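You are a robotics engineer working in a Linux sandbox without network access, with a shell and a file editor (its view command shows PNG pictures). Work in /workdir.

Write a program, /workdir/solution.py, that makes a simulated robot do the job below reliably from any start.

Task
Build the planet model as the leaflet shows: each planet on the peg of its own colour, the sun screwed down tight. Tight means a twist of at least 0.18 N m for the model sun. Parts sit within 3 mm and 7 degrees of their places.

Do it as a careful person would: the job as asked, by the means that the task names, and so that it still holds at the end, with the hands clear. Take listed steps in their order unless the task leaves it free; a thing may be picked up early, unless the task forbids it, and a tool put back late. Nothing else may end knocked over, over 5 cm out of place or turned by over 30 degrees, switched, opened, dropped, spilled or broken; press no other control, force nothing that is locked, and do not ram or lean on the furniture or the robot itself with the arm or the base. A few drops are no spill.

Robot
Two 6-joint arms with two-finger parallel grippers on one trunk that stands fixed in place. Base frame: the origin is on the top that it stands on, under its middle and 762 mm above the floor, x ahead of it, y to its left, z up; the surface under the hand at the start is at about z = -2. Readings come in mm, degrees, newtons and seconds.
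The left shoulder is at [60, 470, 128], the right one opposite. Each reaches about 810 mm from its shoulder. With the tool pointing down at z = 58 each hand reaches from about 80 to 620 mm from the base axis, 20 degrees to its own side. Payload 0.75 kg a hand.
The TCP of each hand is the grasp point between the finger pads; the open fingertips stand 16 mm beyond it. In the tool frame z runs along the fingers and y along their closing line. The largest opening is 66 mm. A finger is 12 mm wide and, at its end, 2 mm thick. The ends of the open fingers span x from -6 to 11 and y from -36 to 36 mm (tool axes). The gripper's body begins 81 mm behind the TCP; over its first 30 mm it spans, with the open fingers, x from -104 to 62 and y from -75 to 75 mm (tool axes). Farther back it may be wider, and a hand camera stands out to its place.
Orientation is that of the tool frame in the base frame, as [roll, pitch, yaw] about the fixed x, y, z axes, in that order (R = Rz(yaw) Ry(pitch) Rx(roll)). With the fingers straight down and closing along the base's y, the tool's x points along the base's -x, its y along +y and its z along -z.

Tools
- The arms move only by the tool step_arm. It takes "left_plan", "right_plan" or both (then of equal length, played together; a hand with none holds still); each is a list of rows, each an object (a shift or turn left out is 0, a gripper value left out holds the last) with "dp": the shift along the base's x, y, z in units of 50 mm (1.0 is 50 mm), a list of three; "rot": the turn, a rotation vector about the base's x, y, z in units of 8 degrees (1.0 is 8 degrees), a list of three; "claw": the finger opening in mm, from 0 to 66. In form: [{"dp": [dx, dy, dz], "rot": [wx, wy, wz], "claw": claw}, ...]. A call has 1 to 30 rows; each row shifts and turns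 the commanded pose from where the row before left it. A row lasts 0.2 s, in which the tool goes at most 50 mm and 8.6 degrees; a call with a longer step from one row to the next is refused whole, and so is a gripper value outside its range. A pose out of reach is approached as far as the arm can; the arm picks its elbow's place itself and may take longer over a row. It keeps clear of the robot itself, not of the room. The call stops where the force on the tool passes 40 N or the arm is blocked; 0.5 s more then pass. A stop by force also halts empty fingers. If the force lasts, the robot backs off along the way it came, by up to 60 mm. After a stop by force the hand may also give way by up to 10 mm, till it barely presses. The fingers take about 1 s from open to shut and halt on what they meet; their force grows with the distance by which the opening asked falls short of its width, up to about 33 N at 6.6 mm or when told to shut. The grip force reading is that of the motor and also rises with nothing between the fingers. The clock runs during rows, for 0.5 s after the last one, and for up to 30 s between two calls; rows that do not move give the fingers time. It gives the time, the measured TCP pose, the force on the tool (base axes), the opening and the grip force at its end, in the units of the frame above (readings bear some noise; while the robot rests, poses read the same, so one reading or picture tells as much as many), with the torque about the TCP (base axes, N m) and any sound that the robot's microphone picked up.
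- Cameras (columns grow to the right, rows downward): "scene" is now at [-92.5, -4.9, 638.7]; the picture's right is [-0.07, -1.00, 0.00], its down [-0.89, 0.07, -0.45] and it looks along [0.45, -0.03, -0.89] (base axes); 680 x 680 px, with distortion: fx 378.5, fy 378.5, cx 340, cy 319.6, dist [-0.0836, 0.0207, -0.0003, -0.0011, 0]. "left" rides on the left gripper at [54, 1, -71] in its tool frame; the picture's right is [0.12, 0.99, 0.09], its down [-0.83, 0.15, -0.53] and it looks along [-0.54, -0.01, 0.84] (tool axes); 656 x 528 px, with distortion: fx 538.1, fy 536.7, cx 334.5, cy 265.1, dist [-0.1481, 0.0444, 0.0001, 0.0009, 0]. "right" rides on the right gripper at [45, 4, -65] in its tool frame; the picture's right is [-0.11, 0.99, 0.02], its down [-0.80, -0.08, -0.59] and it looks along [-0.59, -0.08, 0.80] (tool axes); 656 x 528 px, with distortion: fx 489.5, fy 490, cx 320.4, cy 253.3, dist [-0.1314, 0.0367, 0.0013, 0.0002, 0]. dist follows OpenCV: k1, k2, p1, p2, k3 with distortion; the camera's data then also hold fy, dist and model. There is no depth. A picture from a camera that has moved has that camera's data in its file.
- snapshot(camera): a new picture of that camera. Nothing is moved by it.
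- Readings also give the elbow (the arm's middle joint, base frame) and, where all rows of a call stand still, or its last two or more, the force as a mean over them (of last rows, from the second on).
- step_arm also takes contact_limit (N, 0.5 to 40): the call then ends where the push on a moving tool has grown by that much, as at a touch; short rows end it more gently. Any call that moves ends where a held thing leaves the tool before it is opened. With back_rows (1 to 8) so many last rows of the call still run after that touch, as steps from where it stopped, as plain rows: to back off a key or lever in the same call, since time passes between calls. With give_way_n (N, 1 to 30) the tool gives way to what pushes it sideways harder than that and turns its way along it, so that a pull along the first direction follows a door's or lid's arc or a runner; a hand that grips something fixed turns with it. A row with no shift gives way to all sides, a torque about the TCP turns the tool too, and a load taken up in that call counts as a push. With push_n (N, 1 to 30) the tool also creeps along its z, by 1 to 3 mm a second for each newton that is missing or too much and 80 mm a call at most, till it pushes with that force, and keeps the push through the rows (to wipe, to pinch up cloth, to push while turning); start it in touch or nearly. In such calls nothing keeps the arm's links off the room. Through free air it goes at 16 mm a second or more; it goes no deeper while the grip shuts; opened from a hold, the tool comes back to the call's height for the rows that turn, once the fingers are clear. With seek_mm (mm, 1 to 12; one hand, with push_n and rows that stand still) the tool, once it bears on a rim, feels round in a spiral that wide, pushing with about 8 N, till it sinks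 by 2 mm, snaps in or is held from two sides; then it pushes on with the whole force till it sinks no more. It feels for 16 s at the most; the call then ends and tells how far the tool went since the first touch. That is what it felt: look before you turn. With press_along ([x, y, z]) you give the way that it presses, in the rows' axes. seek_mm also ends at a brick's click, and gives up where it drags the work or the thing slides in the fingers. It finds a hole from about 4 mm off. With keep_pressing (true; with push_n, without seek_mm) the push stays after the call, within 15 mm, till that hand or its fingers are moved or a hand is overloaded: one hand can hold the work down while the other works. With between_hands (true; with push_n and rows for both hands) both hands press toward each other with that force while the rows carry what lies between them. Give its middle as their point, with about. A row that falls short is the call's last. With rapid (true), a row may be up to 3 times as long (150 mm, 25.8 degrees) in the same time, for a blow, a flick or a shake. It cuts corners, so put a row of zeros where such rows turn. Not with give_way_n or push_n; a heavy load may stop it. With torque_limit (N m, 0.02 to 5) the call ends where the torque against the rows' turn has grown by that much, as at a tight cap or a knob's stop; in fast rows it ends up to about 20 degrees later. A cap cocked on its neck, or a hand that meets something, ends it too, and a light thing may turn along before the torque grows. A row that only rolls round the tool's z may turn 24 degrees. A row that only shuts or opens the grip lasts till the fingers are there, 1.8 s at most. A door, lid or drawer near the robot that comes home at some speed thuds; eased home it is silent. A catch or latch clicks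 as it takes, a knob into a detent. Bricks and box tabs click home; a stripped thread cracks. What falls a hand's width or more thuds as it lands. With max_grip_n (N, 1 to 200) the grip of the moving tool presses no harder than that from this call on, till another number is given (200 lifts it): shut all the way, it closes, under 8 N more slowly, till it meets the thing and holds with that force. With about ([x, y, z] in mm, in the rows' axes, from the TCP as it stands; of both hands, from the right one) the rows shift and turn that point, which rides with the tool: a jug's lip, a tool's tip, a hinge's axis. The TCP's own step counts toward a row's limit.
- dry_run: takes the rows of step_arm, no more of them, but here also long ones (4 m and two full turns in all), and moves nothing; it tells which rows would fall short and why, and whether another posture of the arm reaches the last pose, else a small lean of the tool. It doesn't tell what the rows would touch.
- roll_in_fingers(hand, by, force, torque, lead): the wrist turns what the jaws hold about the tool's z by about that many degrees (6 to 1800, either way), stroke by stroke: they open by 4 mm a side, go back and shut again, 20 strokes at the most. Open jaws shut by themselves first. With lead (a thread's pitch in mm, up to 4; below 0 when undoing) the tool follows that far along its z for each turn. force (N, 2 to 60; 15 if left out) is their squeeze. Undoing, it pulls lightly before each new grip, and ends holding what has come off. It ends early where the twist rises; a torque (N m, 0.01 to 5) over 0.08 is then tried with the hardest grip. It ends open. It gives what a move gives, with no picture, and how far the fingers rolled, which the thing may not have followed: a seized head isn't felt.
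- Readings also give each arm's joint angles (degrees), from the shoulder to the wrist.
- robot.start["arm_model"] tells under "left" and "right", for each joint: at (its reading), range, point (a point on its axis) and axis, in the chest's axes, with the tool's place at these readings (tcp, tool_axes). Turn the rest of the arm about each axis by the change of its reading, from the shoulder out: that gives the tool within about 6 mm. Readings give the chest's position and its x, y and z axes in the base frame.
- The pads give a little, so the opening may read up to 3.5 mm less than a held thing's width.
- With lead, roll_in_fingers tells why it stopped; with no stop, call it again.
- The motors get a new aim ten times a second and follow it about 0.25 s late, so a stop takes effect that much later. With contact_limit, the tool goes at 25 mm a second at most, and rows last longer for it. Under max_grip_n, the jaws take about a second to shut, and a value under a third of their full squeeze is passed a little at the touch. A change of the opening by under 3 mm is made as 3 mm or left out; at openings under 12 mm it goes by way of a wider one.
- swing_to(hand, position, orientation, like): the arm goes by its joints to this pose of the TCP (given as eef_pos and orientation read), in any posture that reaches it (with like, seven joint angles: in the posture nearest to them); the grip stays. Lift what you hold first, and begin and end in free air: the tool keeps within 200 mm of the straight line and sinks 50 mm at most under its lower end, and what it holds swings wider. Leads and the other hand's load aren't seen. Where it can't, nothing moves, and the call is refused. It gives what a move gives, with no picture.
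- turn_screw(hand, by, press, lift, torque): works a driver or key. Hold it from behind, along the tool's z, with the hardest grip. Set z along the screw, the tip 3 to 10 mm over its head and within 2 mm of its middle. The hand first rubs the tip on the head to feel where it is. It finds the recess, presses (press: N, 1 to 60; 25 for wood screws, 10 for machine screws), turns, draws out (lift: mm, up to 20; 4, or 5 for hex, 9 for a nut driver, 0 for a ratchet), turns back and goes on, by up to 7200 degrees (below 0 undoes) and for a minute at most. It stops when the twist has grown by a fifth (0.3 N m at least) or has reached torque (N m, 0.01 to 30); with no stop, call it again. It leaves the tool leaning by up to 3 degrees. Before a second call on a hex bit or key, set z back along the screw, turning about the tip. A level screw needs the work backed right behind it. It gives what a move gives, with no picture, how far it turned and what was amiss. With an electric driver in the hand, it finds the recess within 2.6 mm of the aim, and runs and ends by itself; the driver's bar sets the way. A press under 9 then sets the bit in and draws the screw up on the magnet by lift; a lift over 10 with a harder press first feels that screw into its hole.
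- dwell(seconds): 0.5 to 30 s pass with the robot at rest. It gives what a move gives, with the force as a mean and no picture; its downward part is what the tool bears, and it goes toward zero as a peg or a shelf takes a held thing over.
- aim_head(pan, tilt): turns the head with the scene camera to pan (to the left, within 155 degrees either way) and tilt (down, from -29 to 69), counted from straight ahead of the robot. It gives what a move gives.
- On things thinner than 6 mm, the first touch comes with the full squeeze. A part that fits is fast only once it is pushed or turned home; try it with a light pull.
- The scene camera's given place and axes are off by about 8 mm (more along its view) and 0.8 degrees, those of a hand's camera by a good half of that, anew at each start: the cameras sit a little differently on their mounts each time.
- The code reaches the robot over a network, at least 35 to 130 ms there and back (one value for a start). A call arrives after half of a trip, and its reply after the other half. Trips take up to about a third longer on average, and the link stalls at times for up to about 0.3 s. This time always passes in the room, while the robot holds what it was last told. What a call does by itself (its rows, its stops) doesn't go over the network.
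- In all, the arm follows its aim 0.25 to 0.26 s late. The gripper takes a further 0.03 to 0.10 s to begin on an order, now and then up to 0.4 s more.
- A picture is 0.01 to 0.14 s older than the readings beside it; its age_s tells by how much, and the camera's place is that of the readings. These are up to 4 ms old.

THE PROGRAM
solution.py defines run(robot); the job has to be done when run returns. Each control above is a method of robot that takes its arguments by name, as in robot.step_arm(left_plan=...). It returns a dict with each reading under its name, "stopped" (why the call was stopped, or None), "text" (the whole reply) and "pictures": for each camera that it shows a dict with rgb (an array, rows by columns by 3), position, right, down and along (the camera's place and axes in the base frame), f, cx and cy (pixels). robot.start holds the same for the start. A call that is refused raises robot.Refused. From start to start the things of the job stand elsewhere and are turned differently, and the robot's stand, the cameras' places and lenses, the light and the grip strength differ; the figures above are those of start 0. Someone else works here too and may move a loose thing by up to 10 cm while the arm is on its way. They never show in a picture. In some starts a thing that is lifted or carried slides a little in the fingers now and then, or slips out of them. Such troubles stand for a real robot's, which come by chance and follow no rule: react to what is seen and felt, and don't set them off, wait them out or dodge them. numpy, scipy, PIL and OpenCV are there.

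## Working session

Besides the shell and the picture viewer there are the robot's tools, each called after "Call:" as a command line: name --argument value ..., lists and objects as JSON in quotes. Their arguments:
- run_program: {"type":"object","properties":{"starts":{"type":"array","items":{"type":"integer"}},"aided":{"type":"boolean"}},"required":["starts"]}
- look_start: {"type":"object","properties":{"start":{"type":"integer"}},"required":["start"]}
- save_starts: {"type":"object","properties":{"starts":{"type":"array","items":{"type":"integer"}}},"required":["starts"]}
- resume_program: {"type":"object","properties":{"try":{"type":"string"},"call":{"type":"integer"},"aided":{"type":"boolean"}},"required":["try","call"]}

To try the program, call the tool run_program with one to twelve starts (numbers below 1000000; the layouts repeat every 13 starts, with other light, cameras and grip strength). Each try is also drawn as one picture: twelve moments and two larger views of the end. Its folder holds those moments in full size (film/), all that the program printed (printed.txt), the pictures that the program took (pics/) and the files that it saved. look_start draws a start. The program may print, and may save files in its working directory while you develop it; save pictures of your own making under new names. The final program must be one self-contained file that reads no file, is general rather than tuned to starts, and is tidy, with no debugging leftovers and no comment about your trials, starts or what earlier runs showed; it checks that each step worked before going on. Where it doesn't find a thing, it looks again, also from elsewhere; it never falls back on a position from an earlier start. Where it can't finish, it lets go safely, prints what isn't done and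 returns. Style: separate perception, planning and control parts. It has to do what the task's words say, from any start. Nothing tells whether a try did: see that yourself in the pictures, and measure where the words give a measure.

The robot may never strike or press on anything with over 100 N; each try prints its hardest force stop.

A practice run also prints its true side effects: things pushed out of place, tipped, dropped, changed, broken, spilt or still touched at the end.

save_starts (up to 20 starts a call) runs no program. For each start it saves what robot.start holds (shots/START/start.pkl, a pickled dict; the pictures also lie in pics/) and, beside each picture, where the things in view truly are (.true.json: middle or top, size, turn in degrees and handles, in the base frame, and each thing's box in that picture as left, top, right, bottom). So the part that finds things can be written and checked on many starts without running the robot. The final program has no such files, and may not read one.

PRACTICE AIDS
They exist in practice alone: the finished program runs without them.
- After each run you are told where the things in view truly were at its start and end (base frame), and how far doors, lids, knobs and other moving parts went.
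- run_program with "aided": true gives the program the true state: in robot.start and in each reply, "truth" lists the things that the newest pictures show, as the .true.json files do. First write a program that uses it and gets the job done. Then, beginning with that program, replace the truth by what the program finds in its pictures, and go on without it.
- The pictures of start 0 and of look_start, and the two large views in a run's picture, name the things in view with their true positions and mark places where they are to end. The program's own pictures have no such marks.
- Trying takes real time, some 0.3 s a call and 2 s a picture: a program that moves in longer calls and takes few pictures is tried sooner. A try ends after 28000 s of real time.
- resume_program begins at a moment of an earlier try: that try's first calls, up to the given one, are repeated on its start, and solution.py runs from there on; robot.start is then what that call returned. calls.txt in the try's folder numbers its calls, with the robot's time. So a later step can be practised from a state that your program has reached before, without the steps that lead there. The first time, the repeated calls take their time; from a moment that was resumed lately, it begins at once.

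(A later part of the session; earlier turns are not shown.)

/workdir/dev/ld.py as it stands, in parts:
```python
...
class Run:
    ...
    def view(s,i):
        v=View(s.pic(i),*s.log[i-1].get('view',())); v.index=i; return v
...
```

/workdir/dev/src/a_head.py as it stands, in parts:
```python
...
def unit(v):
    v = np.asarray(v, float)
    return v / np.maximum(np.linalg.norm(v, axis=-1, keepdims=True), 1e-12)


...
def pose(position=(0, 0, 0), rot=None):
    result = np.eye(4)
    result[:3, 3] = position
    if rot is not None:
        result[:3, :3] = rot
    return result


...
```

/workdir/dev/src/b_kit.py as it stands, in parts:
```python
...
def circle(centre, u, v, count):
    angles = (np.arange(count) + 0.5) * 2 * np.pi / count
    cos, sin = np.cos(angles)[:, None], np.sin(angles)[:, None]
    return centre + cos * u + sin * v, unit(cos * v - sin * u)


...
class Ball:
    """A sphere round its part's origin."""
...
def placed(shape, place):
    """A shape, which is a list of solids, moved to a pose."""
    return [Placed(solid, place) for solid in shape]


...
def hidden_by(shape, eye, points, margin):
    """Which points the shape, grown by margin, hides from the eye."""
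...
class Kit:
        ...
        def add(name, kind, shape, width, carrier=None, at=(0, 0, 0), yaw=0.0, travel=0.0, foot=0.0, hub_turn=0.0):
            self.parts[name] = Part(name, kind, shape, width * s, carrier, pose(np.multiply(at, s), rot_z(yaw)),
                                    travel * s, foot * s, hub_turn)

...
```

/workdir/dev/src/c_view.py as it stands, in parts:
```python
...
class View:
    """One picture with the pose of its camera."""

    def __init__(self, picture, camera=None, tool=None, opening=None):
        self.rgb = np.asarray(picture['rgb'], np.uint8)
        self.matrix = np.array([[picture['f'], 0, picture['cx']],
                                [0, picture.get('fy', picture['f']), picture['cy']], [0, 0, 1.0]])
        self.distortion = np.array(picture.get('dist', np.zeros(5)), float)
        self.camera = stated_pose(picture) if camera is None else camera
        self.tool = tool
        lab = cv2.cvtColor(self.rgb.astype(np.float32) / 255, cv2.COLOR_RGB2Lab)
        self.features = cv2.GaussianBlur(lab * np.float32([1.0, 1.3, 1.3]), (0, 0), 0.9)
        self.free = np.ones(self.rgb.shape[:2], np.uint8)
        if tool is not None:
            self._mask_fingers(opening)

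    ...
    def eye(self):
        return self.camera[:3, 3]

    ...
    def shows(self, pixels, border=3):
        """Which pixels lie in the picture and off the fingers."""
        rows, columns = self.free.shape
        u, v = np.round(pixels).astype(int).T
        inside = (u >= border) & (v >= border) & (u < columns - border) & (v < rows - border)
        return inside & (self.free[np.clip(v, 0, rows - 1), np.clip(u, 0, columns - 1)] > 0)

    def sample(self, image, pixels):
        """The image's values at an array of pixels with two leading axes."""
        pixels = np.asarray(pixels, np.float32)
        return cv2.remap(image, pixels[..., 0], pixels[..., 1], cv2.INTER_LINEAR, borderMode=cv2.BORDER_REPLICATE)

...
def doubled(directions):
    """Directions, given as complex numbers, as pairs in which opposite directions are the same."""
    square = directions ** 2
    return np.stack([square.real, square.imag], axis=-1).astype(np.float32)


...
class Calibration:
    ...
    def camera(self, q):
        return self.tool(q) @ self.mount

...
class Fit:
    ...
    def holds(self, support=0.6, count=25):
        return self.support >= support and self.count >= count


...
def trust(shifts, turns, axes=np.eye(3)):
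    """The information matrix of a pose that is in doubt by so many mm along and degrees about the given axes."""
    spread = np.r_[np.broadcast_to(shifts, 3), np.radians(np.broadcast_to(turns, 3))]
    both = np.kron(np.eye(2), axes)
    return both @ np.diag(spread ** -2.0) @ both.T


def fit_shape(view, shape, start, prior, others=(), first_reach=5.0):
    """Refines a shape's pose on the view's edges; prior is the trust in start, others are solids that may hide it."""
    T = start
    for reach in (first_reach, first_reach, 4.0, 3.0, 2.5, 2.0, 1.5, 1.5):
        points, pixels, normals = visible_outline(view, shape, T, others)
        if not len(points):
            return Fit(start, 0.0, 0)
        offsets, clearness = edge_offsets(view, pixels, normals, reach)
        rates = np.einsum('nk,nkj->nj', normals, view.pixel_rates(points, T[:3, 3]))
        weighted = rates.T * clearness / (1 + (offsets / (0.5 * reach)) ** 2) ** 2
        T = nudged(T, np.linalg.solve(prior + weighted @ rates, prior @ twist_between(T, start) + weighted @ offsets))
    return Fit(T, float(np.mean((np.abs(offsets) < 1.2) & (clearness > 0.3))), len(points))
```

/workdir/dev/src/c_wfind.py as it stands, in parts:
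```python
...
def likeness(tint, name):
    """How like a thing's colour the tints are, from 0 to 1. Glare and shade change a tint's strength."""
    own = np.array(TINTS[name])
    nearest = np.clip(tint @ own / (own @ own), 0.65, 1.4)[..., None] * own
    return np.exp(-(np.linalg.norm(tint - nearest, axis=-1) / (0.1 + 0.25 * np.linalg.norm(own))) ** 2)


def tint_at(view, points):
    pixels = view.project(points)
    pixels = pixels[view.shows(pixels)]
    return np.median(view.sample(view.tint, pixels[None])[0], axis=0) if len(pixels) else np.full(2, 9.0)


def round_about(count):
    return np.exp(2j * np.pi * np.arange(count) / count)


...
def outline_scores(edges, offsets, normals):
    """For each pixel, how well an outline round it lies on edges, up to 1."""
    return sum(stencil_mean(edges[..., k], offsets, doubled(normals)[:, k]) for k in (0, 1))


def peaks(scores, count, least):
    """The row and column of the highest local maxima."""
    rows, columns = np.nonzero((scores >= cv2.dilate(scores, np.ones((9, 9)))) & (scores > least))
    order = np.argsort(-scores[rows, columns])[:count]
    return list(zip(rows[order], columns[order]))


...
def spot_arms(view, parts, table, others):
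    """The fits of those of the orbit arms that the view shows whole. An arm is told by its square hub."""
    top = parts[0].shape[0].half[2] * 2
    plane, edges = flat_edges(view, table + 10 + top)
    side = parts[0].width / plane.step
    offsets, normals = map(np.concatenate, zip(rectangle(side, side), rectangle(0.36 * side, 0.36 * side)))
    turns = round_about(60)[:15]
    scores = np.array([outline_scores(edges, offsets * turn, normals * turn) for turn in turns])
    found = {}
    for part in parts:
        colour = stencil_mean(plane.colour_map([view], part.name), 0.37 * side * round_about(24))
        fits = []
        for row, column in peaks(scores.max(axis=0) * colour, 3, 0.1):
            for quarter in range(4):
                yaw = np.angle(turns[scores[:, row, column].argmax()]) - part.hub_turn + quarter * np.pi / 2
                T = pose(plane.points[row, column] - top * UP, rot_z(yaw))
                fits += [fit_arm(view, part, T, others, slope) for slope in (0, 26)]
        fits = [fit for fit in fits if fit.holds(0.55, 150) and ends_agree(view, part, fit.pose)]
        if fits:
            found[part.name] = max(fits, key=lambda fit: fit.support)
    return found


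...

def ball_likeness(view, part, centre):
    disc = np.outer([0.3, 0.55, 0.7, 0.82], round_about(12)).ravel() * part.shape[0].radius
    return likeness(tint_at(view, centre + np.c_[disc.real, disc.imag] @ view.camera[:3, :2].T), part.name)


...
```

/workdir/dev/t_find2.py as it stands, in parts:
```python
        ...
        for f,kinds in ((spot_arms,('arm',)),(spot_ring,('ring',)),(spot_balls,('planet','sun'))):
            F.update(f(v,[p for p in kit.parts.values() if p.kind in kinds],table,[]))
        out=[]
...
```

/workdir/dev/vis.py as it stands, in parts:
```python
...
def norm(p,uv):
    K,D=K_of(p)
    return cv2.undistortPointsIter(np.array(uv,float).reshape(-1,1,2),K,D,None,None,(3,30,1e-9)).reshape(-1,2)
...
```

```bash
cd /workdir; python - <<'E'
p='dev/src/c_view.py'; s=open(p).read()
s=s.replace('''        lab = cv2.cvtColor(self.rgb.astype(np.float32) / 255, cv2.COLOR_RGB2Lab)
        self.features = cv2.GaussianBlur(lab * np.float32([1.0, 1.3, 1.3]), (0, 0), 0.9)
''','''        self.features = cv2.GaussianBlur(self.rgb @ self.OPPONENTS.T, (0, 0), 0.9)
''')
s=s.replace('''    """One picture with the pose of its camera."""
''','''    """One picture with the pose of its camera."""

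    OPPONENTS = np.float32([[0.12, 0.23, 0.04], [0.45, -0.55, 0.1], [0.25, 0.4, -0.65]])
''')
s=s.replace('''    return Fit(T, float(np.mean((np.abs(offsets) < 1.2) & (clearness > 0.3))), len(points))''','''    field = view.sample(view.edges, (pixels + offsets[:, None] * normals)[None])[0]
    parallel = (field * doubled(normals @ [1, 1j])).sum(axis=1) > np.maximum(0.85 * np.linalg.norm(field, axis=1), 0.3)
    return Fit(T, float(np.mean((np.abs(offsets) < 1.2) & parallel)), len(points))''')
open(p,'w').write(s)
E
python dev/t_find2.py
```

```text
16 30 9.0 sun 0.92/59 d17 z-7 | jupi 0.89/100 d9 z-3 | satu 0.80/100 d52 z31 | uran 0.97/100 d9 z2 | nept 0.97/100 d10 z-2 | eart 0.74/100 d9 z-4 | venu 0.96/100 d6 z8 | mars 0.85/100 d11 z-2 | merc 0.79/100 d4 z9
16 32 7.7 sun 0.98/100 d7 z5 | eart 0.78/100 d21 z-15 | venu 1.00/100 d6 z7 | mars 0.74/73 d25 z-10
16 51 8.6 purp 0.68/323 d2 z11 y-0 t2 | ring 0.91/208 d1 z13 | jupi 0.96/100 d491 z9 | satu 0.73/100 d477 z37 | merc 0.61/100 d471 z-21
16 53 8.7 pink 0.66/339 d2 z11 y1 t2 | purp 0.63/322 d2 z12 y-0 t1 | ring 0.94/211 d1 z14 | sun 0.60/73 d696 z22 | jupi 0.78/100 d499 z12 | satu 0.79/100 d489 z31
20 30 8.5 jupi 0.94/100 d6 z4 | satu 0.83/100 d52 z36 | uran 0.93/100 d8 z1 | nept 1.00/100 d7 z-1 | eart 0.89/100 d5 z2 | venu 0.85/100 d7 z6 | mars 0.89/100 d8 z-5 | merc 0.77/100 d6 z4
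20 32 6.5 sun 0.99/100 d6 z5 | eart 0.81/100 d8 z-4 | venu 0.94/100 d6 z5 | merc 0.66/100 d144 z23
20 51 8.0 pink 0.58/283 d9 z11 y1 t2 | purp 0.62/327 d9 z10 y-0 t3 | ring 0.91/211 d9 z13 | jupi 0.76/100 d527 z18 | satu 0.69/100 d556 z37
20 53 8.2 pink 0.69/339 d8 z7 y0 t1 | purp 0.59/327 d9 z8 y0 t1 | ring 0.93/213 d11 z12 | jupi 0.61/100 d522 z-15 | uran 0.67/86 d582 z37 | venu 0.73/100 d662 z31
27 30 6.9 sun 1.00/95 d12 z3 | jupi 0.92/100 d13 z4 | satu 0.89/100 d62 z32 | uran 0.98/100 d15 z1 | nept 1.00/100 d12 z-3 | venu 0.92/100 d11 z6 | merc 0.88/100 d176 z27
27 32 8.2 sun 1.00/100 d14 z3 | jupi 0.82/100 d14 z6 | satu 0.95/100 d61 z33 | uran 0.95/100 d16 z5 | nept 1.00/100 d16 z-6 | eart 0.75/100 d16 z-8 | venu 0.78/100 d10 z9 | mars 1.00/100 d10 z2 | merc 0.83/100 d168 z31
27 51 8.4 oran 0.64/349 d21 z10 y1 t2 | pink 0.77/330 d22 z10 y1 t2 | jupi 0.82/100 d506 z8 | satu 0.77/100 d529 z34
27 53 8.4 pink 0.73/316 d21 z11 y1 t1 | purp 0.65/320 d21 z12 y1 t0 | ring 0.96/212 d19 z14
32 30 7.0 sun 1.00/100 d9 z3 | jupi 0.89/100 d11 z6 | satu 0.80/100 d103 z33 | uran 0.95/100 d12 z-0 | nept 0.95/100 d8 z-3 | eart 0.68/100 d15 z-8 | venu 0.88/100 d12 z6 | merc 0.91/100 d8 z7
32 32 8.6 sun 1.00/100 d9 z2 | jupi 0.90/100 d12 z-4 | satu 0.86/100 d20 z28 | nept 1.00/100 d11 z-3 | eart 0.74/90 d18 z-5 | venu 0.96/100 d11 z4 | mars 0.91/100 d15 z-4 | merc 0.68/100 d19 z-17
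32 79 9.0 pink 0.68/331 d12 z1 y1 t6 | ring 0.82/212 d12 z10 | jupi 0.77/100 d505 z11 | satu 0.77/100 d563 z29
32 81 9.0 pink 0.68/315 d9 z4 y1 t5 | purp 0.70/321 d11 z7 y1 t5 | ring 0.80/213 d9 z14 | satu 0.60/100 d568 z19
```

View /tmp/a.png

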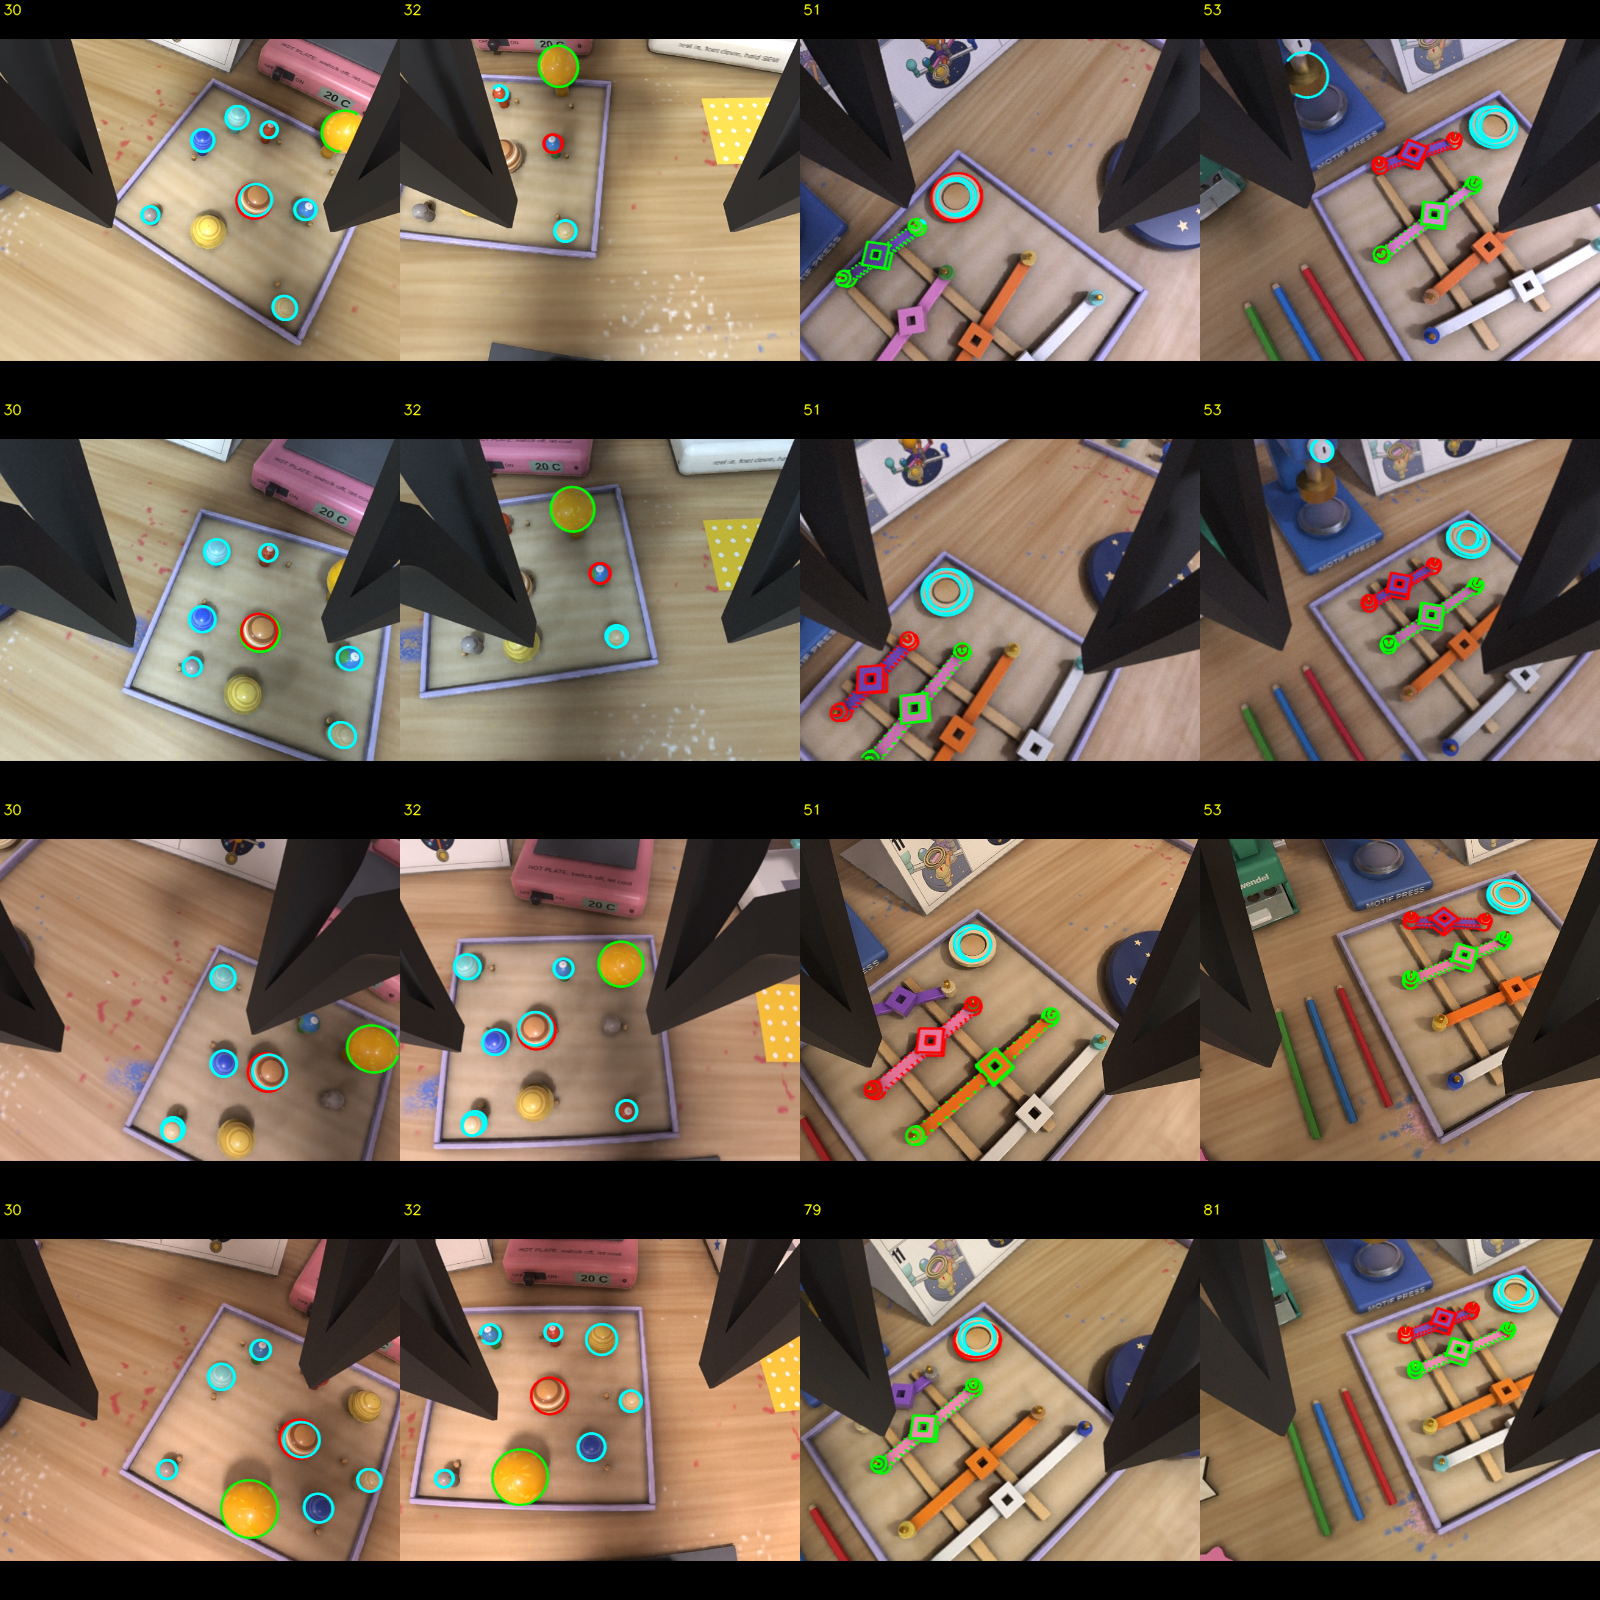

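```bash
cd /workdir; python - <<'E'
p='dev/src/c_wfind.py'; s=open(p).read()
a=s.index('def ball_likeness')
s=s[:a]+'''def ball_tint(view, centre, radius):
    disc = np.outer([0.3, 0.55, 0.7, 0.82], round_about(12)).ravel() * radius
    return tint_at(view, centre + np.c_[disc.real, disc.imag] @ view.camera[:3, :2].T)


def round_things(view):
    """The outermost circles in the view, each as the fit of a ball with a radius of 10 mm."""
    normals = round_about(120)
    circles = []
    for radius in 11 * 1.05 ** np.arange(40):
        scores = outline_scores(view.edges, radius * normals, normals)
        circles += [(scores[peak], radius, np.array(peak[::-1], float)) for peak in peaks(scores, 12, 0.28)]
    fits, taken = [], []
    for _, radius, pixel in sorted(circles, key=lambda circle: -circle[0] * circle[1] ** 0.7):
        if any(np.linalg.norm(pixel - other) < max(radius, size) for other, size in taken):
            continue
        rays = view.rays([pixel, pixel + [radius, 0], pixel - [radius, 0]])
        centre = view.eye + rays[0] * 20 / np.linalg.norm(rays[1] - rays[2])
        fit = fit_shape(view, [Ball(10)], pose(centre), trust(20, 1), first_reach=2.5)
        if fit.holds(0.45, 55):
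            fits.append(fit)
            taken.append((pixel, radius))
    return fits


def spot_balls(view, parts, table, others):
    """The rough fits of those balls of sun and planets that the view shows. They are told by size and colour."""
    known = [solid for solid in others if 5 < getattr(solid.solid, 'radius', 0) < 30]
    options = []
    for index, fit in enumerate(round_things(view)):
        sight = fit.pose[:3, 3] - view.eye
        if hidden_by(known, view.eye, view.eye + 900 * unit([sight]), 0.0).any():
            continue
        tint = ball_tint(view, fit.pose[:3, 3], 10)
        for part in parts:
            heights = view.eye[2] + sight[2] / 10 * np.array([part.width / 2, part.shape[0].radius])
            seen = np.clip(table + 3 + part.foot, *np.sort(heights))
            height = np.clip(seen, table + part.shape[0].radius, table + 5 + part.foot)
            merit = fit.support * likeness(tint, part.name) * np.exp(-((seen - height) / 22) ** 2)
            centre = view.eye + sight * (height - view.eye[2]) / sight[2]
            options.append((merit, index, part.name, Fit(pose(centre), merit, fit.count)))
    found, used = {}, set()
    for merit, index, name, fit in sorted(options, key=lambda option: -option[0]):
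        if merit > 0.22 and index not in used:
            used.add(index)
            found.setdefault(name, fit)
    return found

'''
s=s.replace("fit.holds(0.55, 150)","fit.holds(0.48, 150)")
open(p,'w').write(s)
p='dev/t_find2.py'; s=open(p).read()
s=s.replace("table,[]))","table,[x for a,f in F.items() for x in placed(kit.parts[a].shape,f.pose)]))")
open(p,'w').write(s)
E
python dev/t_find2.py
```

```text
16 30 8.9 nept 0.95/100 d11 z-3 | uran 0.94/100 d8 z2 | venu 0.90/100 d6 z5 | jupi 0.88/100 d9 z-3 | mars 0.85/100 d11 z-2 | satu 0.78/100 d5 z3 | merc 0.76/100 d5 z5 | eart 0.72/100 d9 z-4 | sun 0.72/57 d8 z2
16 32 8.2 sun 0.96/100 d8 z4 | mars 0.74/72 d17 z-3 | venu 0.72/100 d7 z5 | eart 0.60/100 d18 z-11
16 51 10.1 purp 0.68/323 d2 z11 y-0 t2 | ring 0.91/208 d1 z13
16 53 10.3 pink 0.66/339 d2 z11 y1 t2 | purp 0.63/322 d2 z12 y-0 t1 | ring 0.94/211 d1 z14
20 30 9.0 satu 0.96/100 d6 z3 | uran 0.89/100 d8 z1 | mars 0.89/100 d9 z-6 | jupi 0.87/100 d6 z4 | nept 0.87/100 d7 z-1 | merc 0.72/100 d6 z4 | venu 0.68/100 d7 z5 | eart 0.52/100 d5 z2
20 32 8.1 sun 0.92/100 d7 z4 | eart 0.79/100 d7 z-3 | venu 0.55/100 d6 z4
20 51 10.1 pink 0.58/283 d9 z11 y1 t2 | purp 0.62/327 d9 z10 y-0 t3 | ring 0.91/211 d9 z13
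20 53 10.4 pink 0.69/339 d8 z7 y0 t1 | purp 0.59/327 d9 z8 y0 t1 | ring 0.93/213 d11 z12 | sun 0.25/100 d726 z4
27 30 7.3 uran 0.97/100 d15 z1 | nept 0.97/100 d12 z-4 | satu 0.97/94 d12 z3 | sun 0.91/95 d12 z3 | jupi 0.84/100 d11 z-6 | venu 0.72/100 d11 z5 | merc 0.60/100 d13 z5
27 32 8.6 mars 0.98/100 d10 z1 | satu 0.97/100 d11 z3 | nept 0.97/100 d16 z-6 | uran 0.94/100 d16 z4 | sun 0.88/100 d14 z3 | jupi 0.80/100 d16 z-8 | eart 0.74/100 d17 z-8 | merc 0.63/100 d13 z5 | venu 0.34/100 d19 z-11
27 51 10.2 oran 0.64/349 d21 z10 y1 t2 | pink 0.77/330 d22 z10 y1 t2
27 53 10.7 pink 0.73/316 d21 z11 y1 t1 | purp 0.65/320 d21 z12 y1 t0 | ring 0.96/212 d19 z14
32 30 7.2 nept 0.93/100 d8 z-3 | uran 0.92/100 d12 z0 | jupi 0.86/100 d11 z5 | merc 0.86/100 d8 z5 | sun 0.81/100 d9 z3 | venu 0.77/100 d12 z5 | satu 0.72/100 d13 z3 | eart 0.67/100 d16 z-9
32 32 8.6 nept 0.98/100 d11 z-2 | satu 0.87/100 d13 z3 | sun 0.80/100 d9 z2 | eart 0.72/90 d17 z-5 | venu 0.72/100 d11 z5 | mars 0.60/100 d16 z-6 | merc 0.58/100 d7 z5 | jupi 0.51/100 d15 z-11
32 79 10.8 pink 0.68/331 d12 z1 y1 t6 | ring 0.82/212 d12 z10
32 81 10.7 pink 0.68/315 d9 z4 y1 t5 | purp 0.70/321 d11 z7 y1 t5 | ring 0.80/213 d9 z14
```

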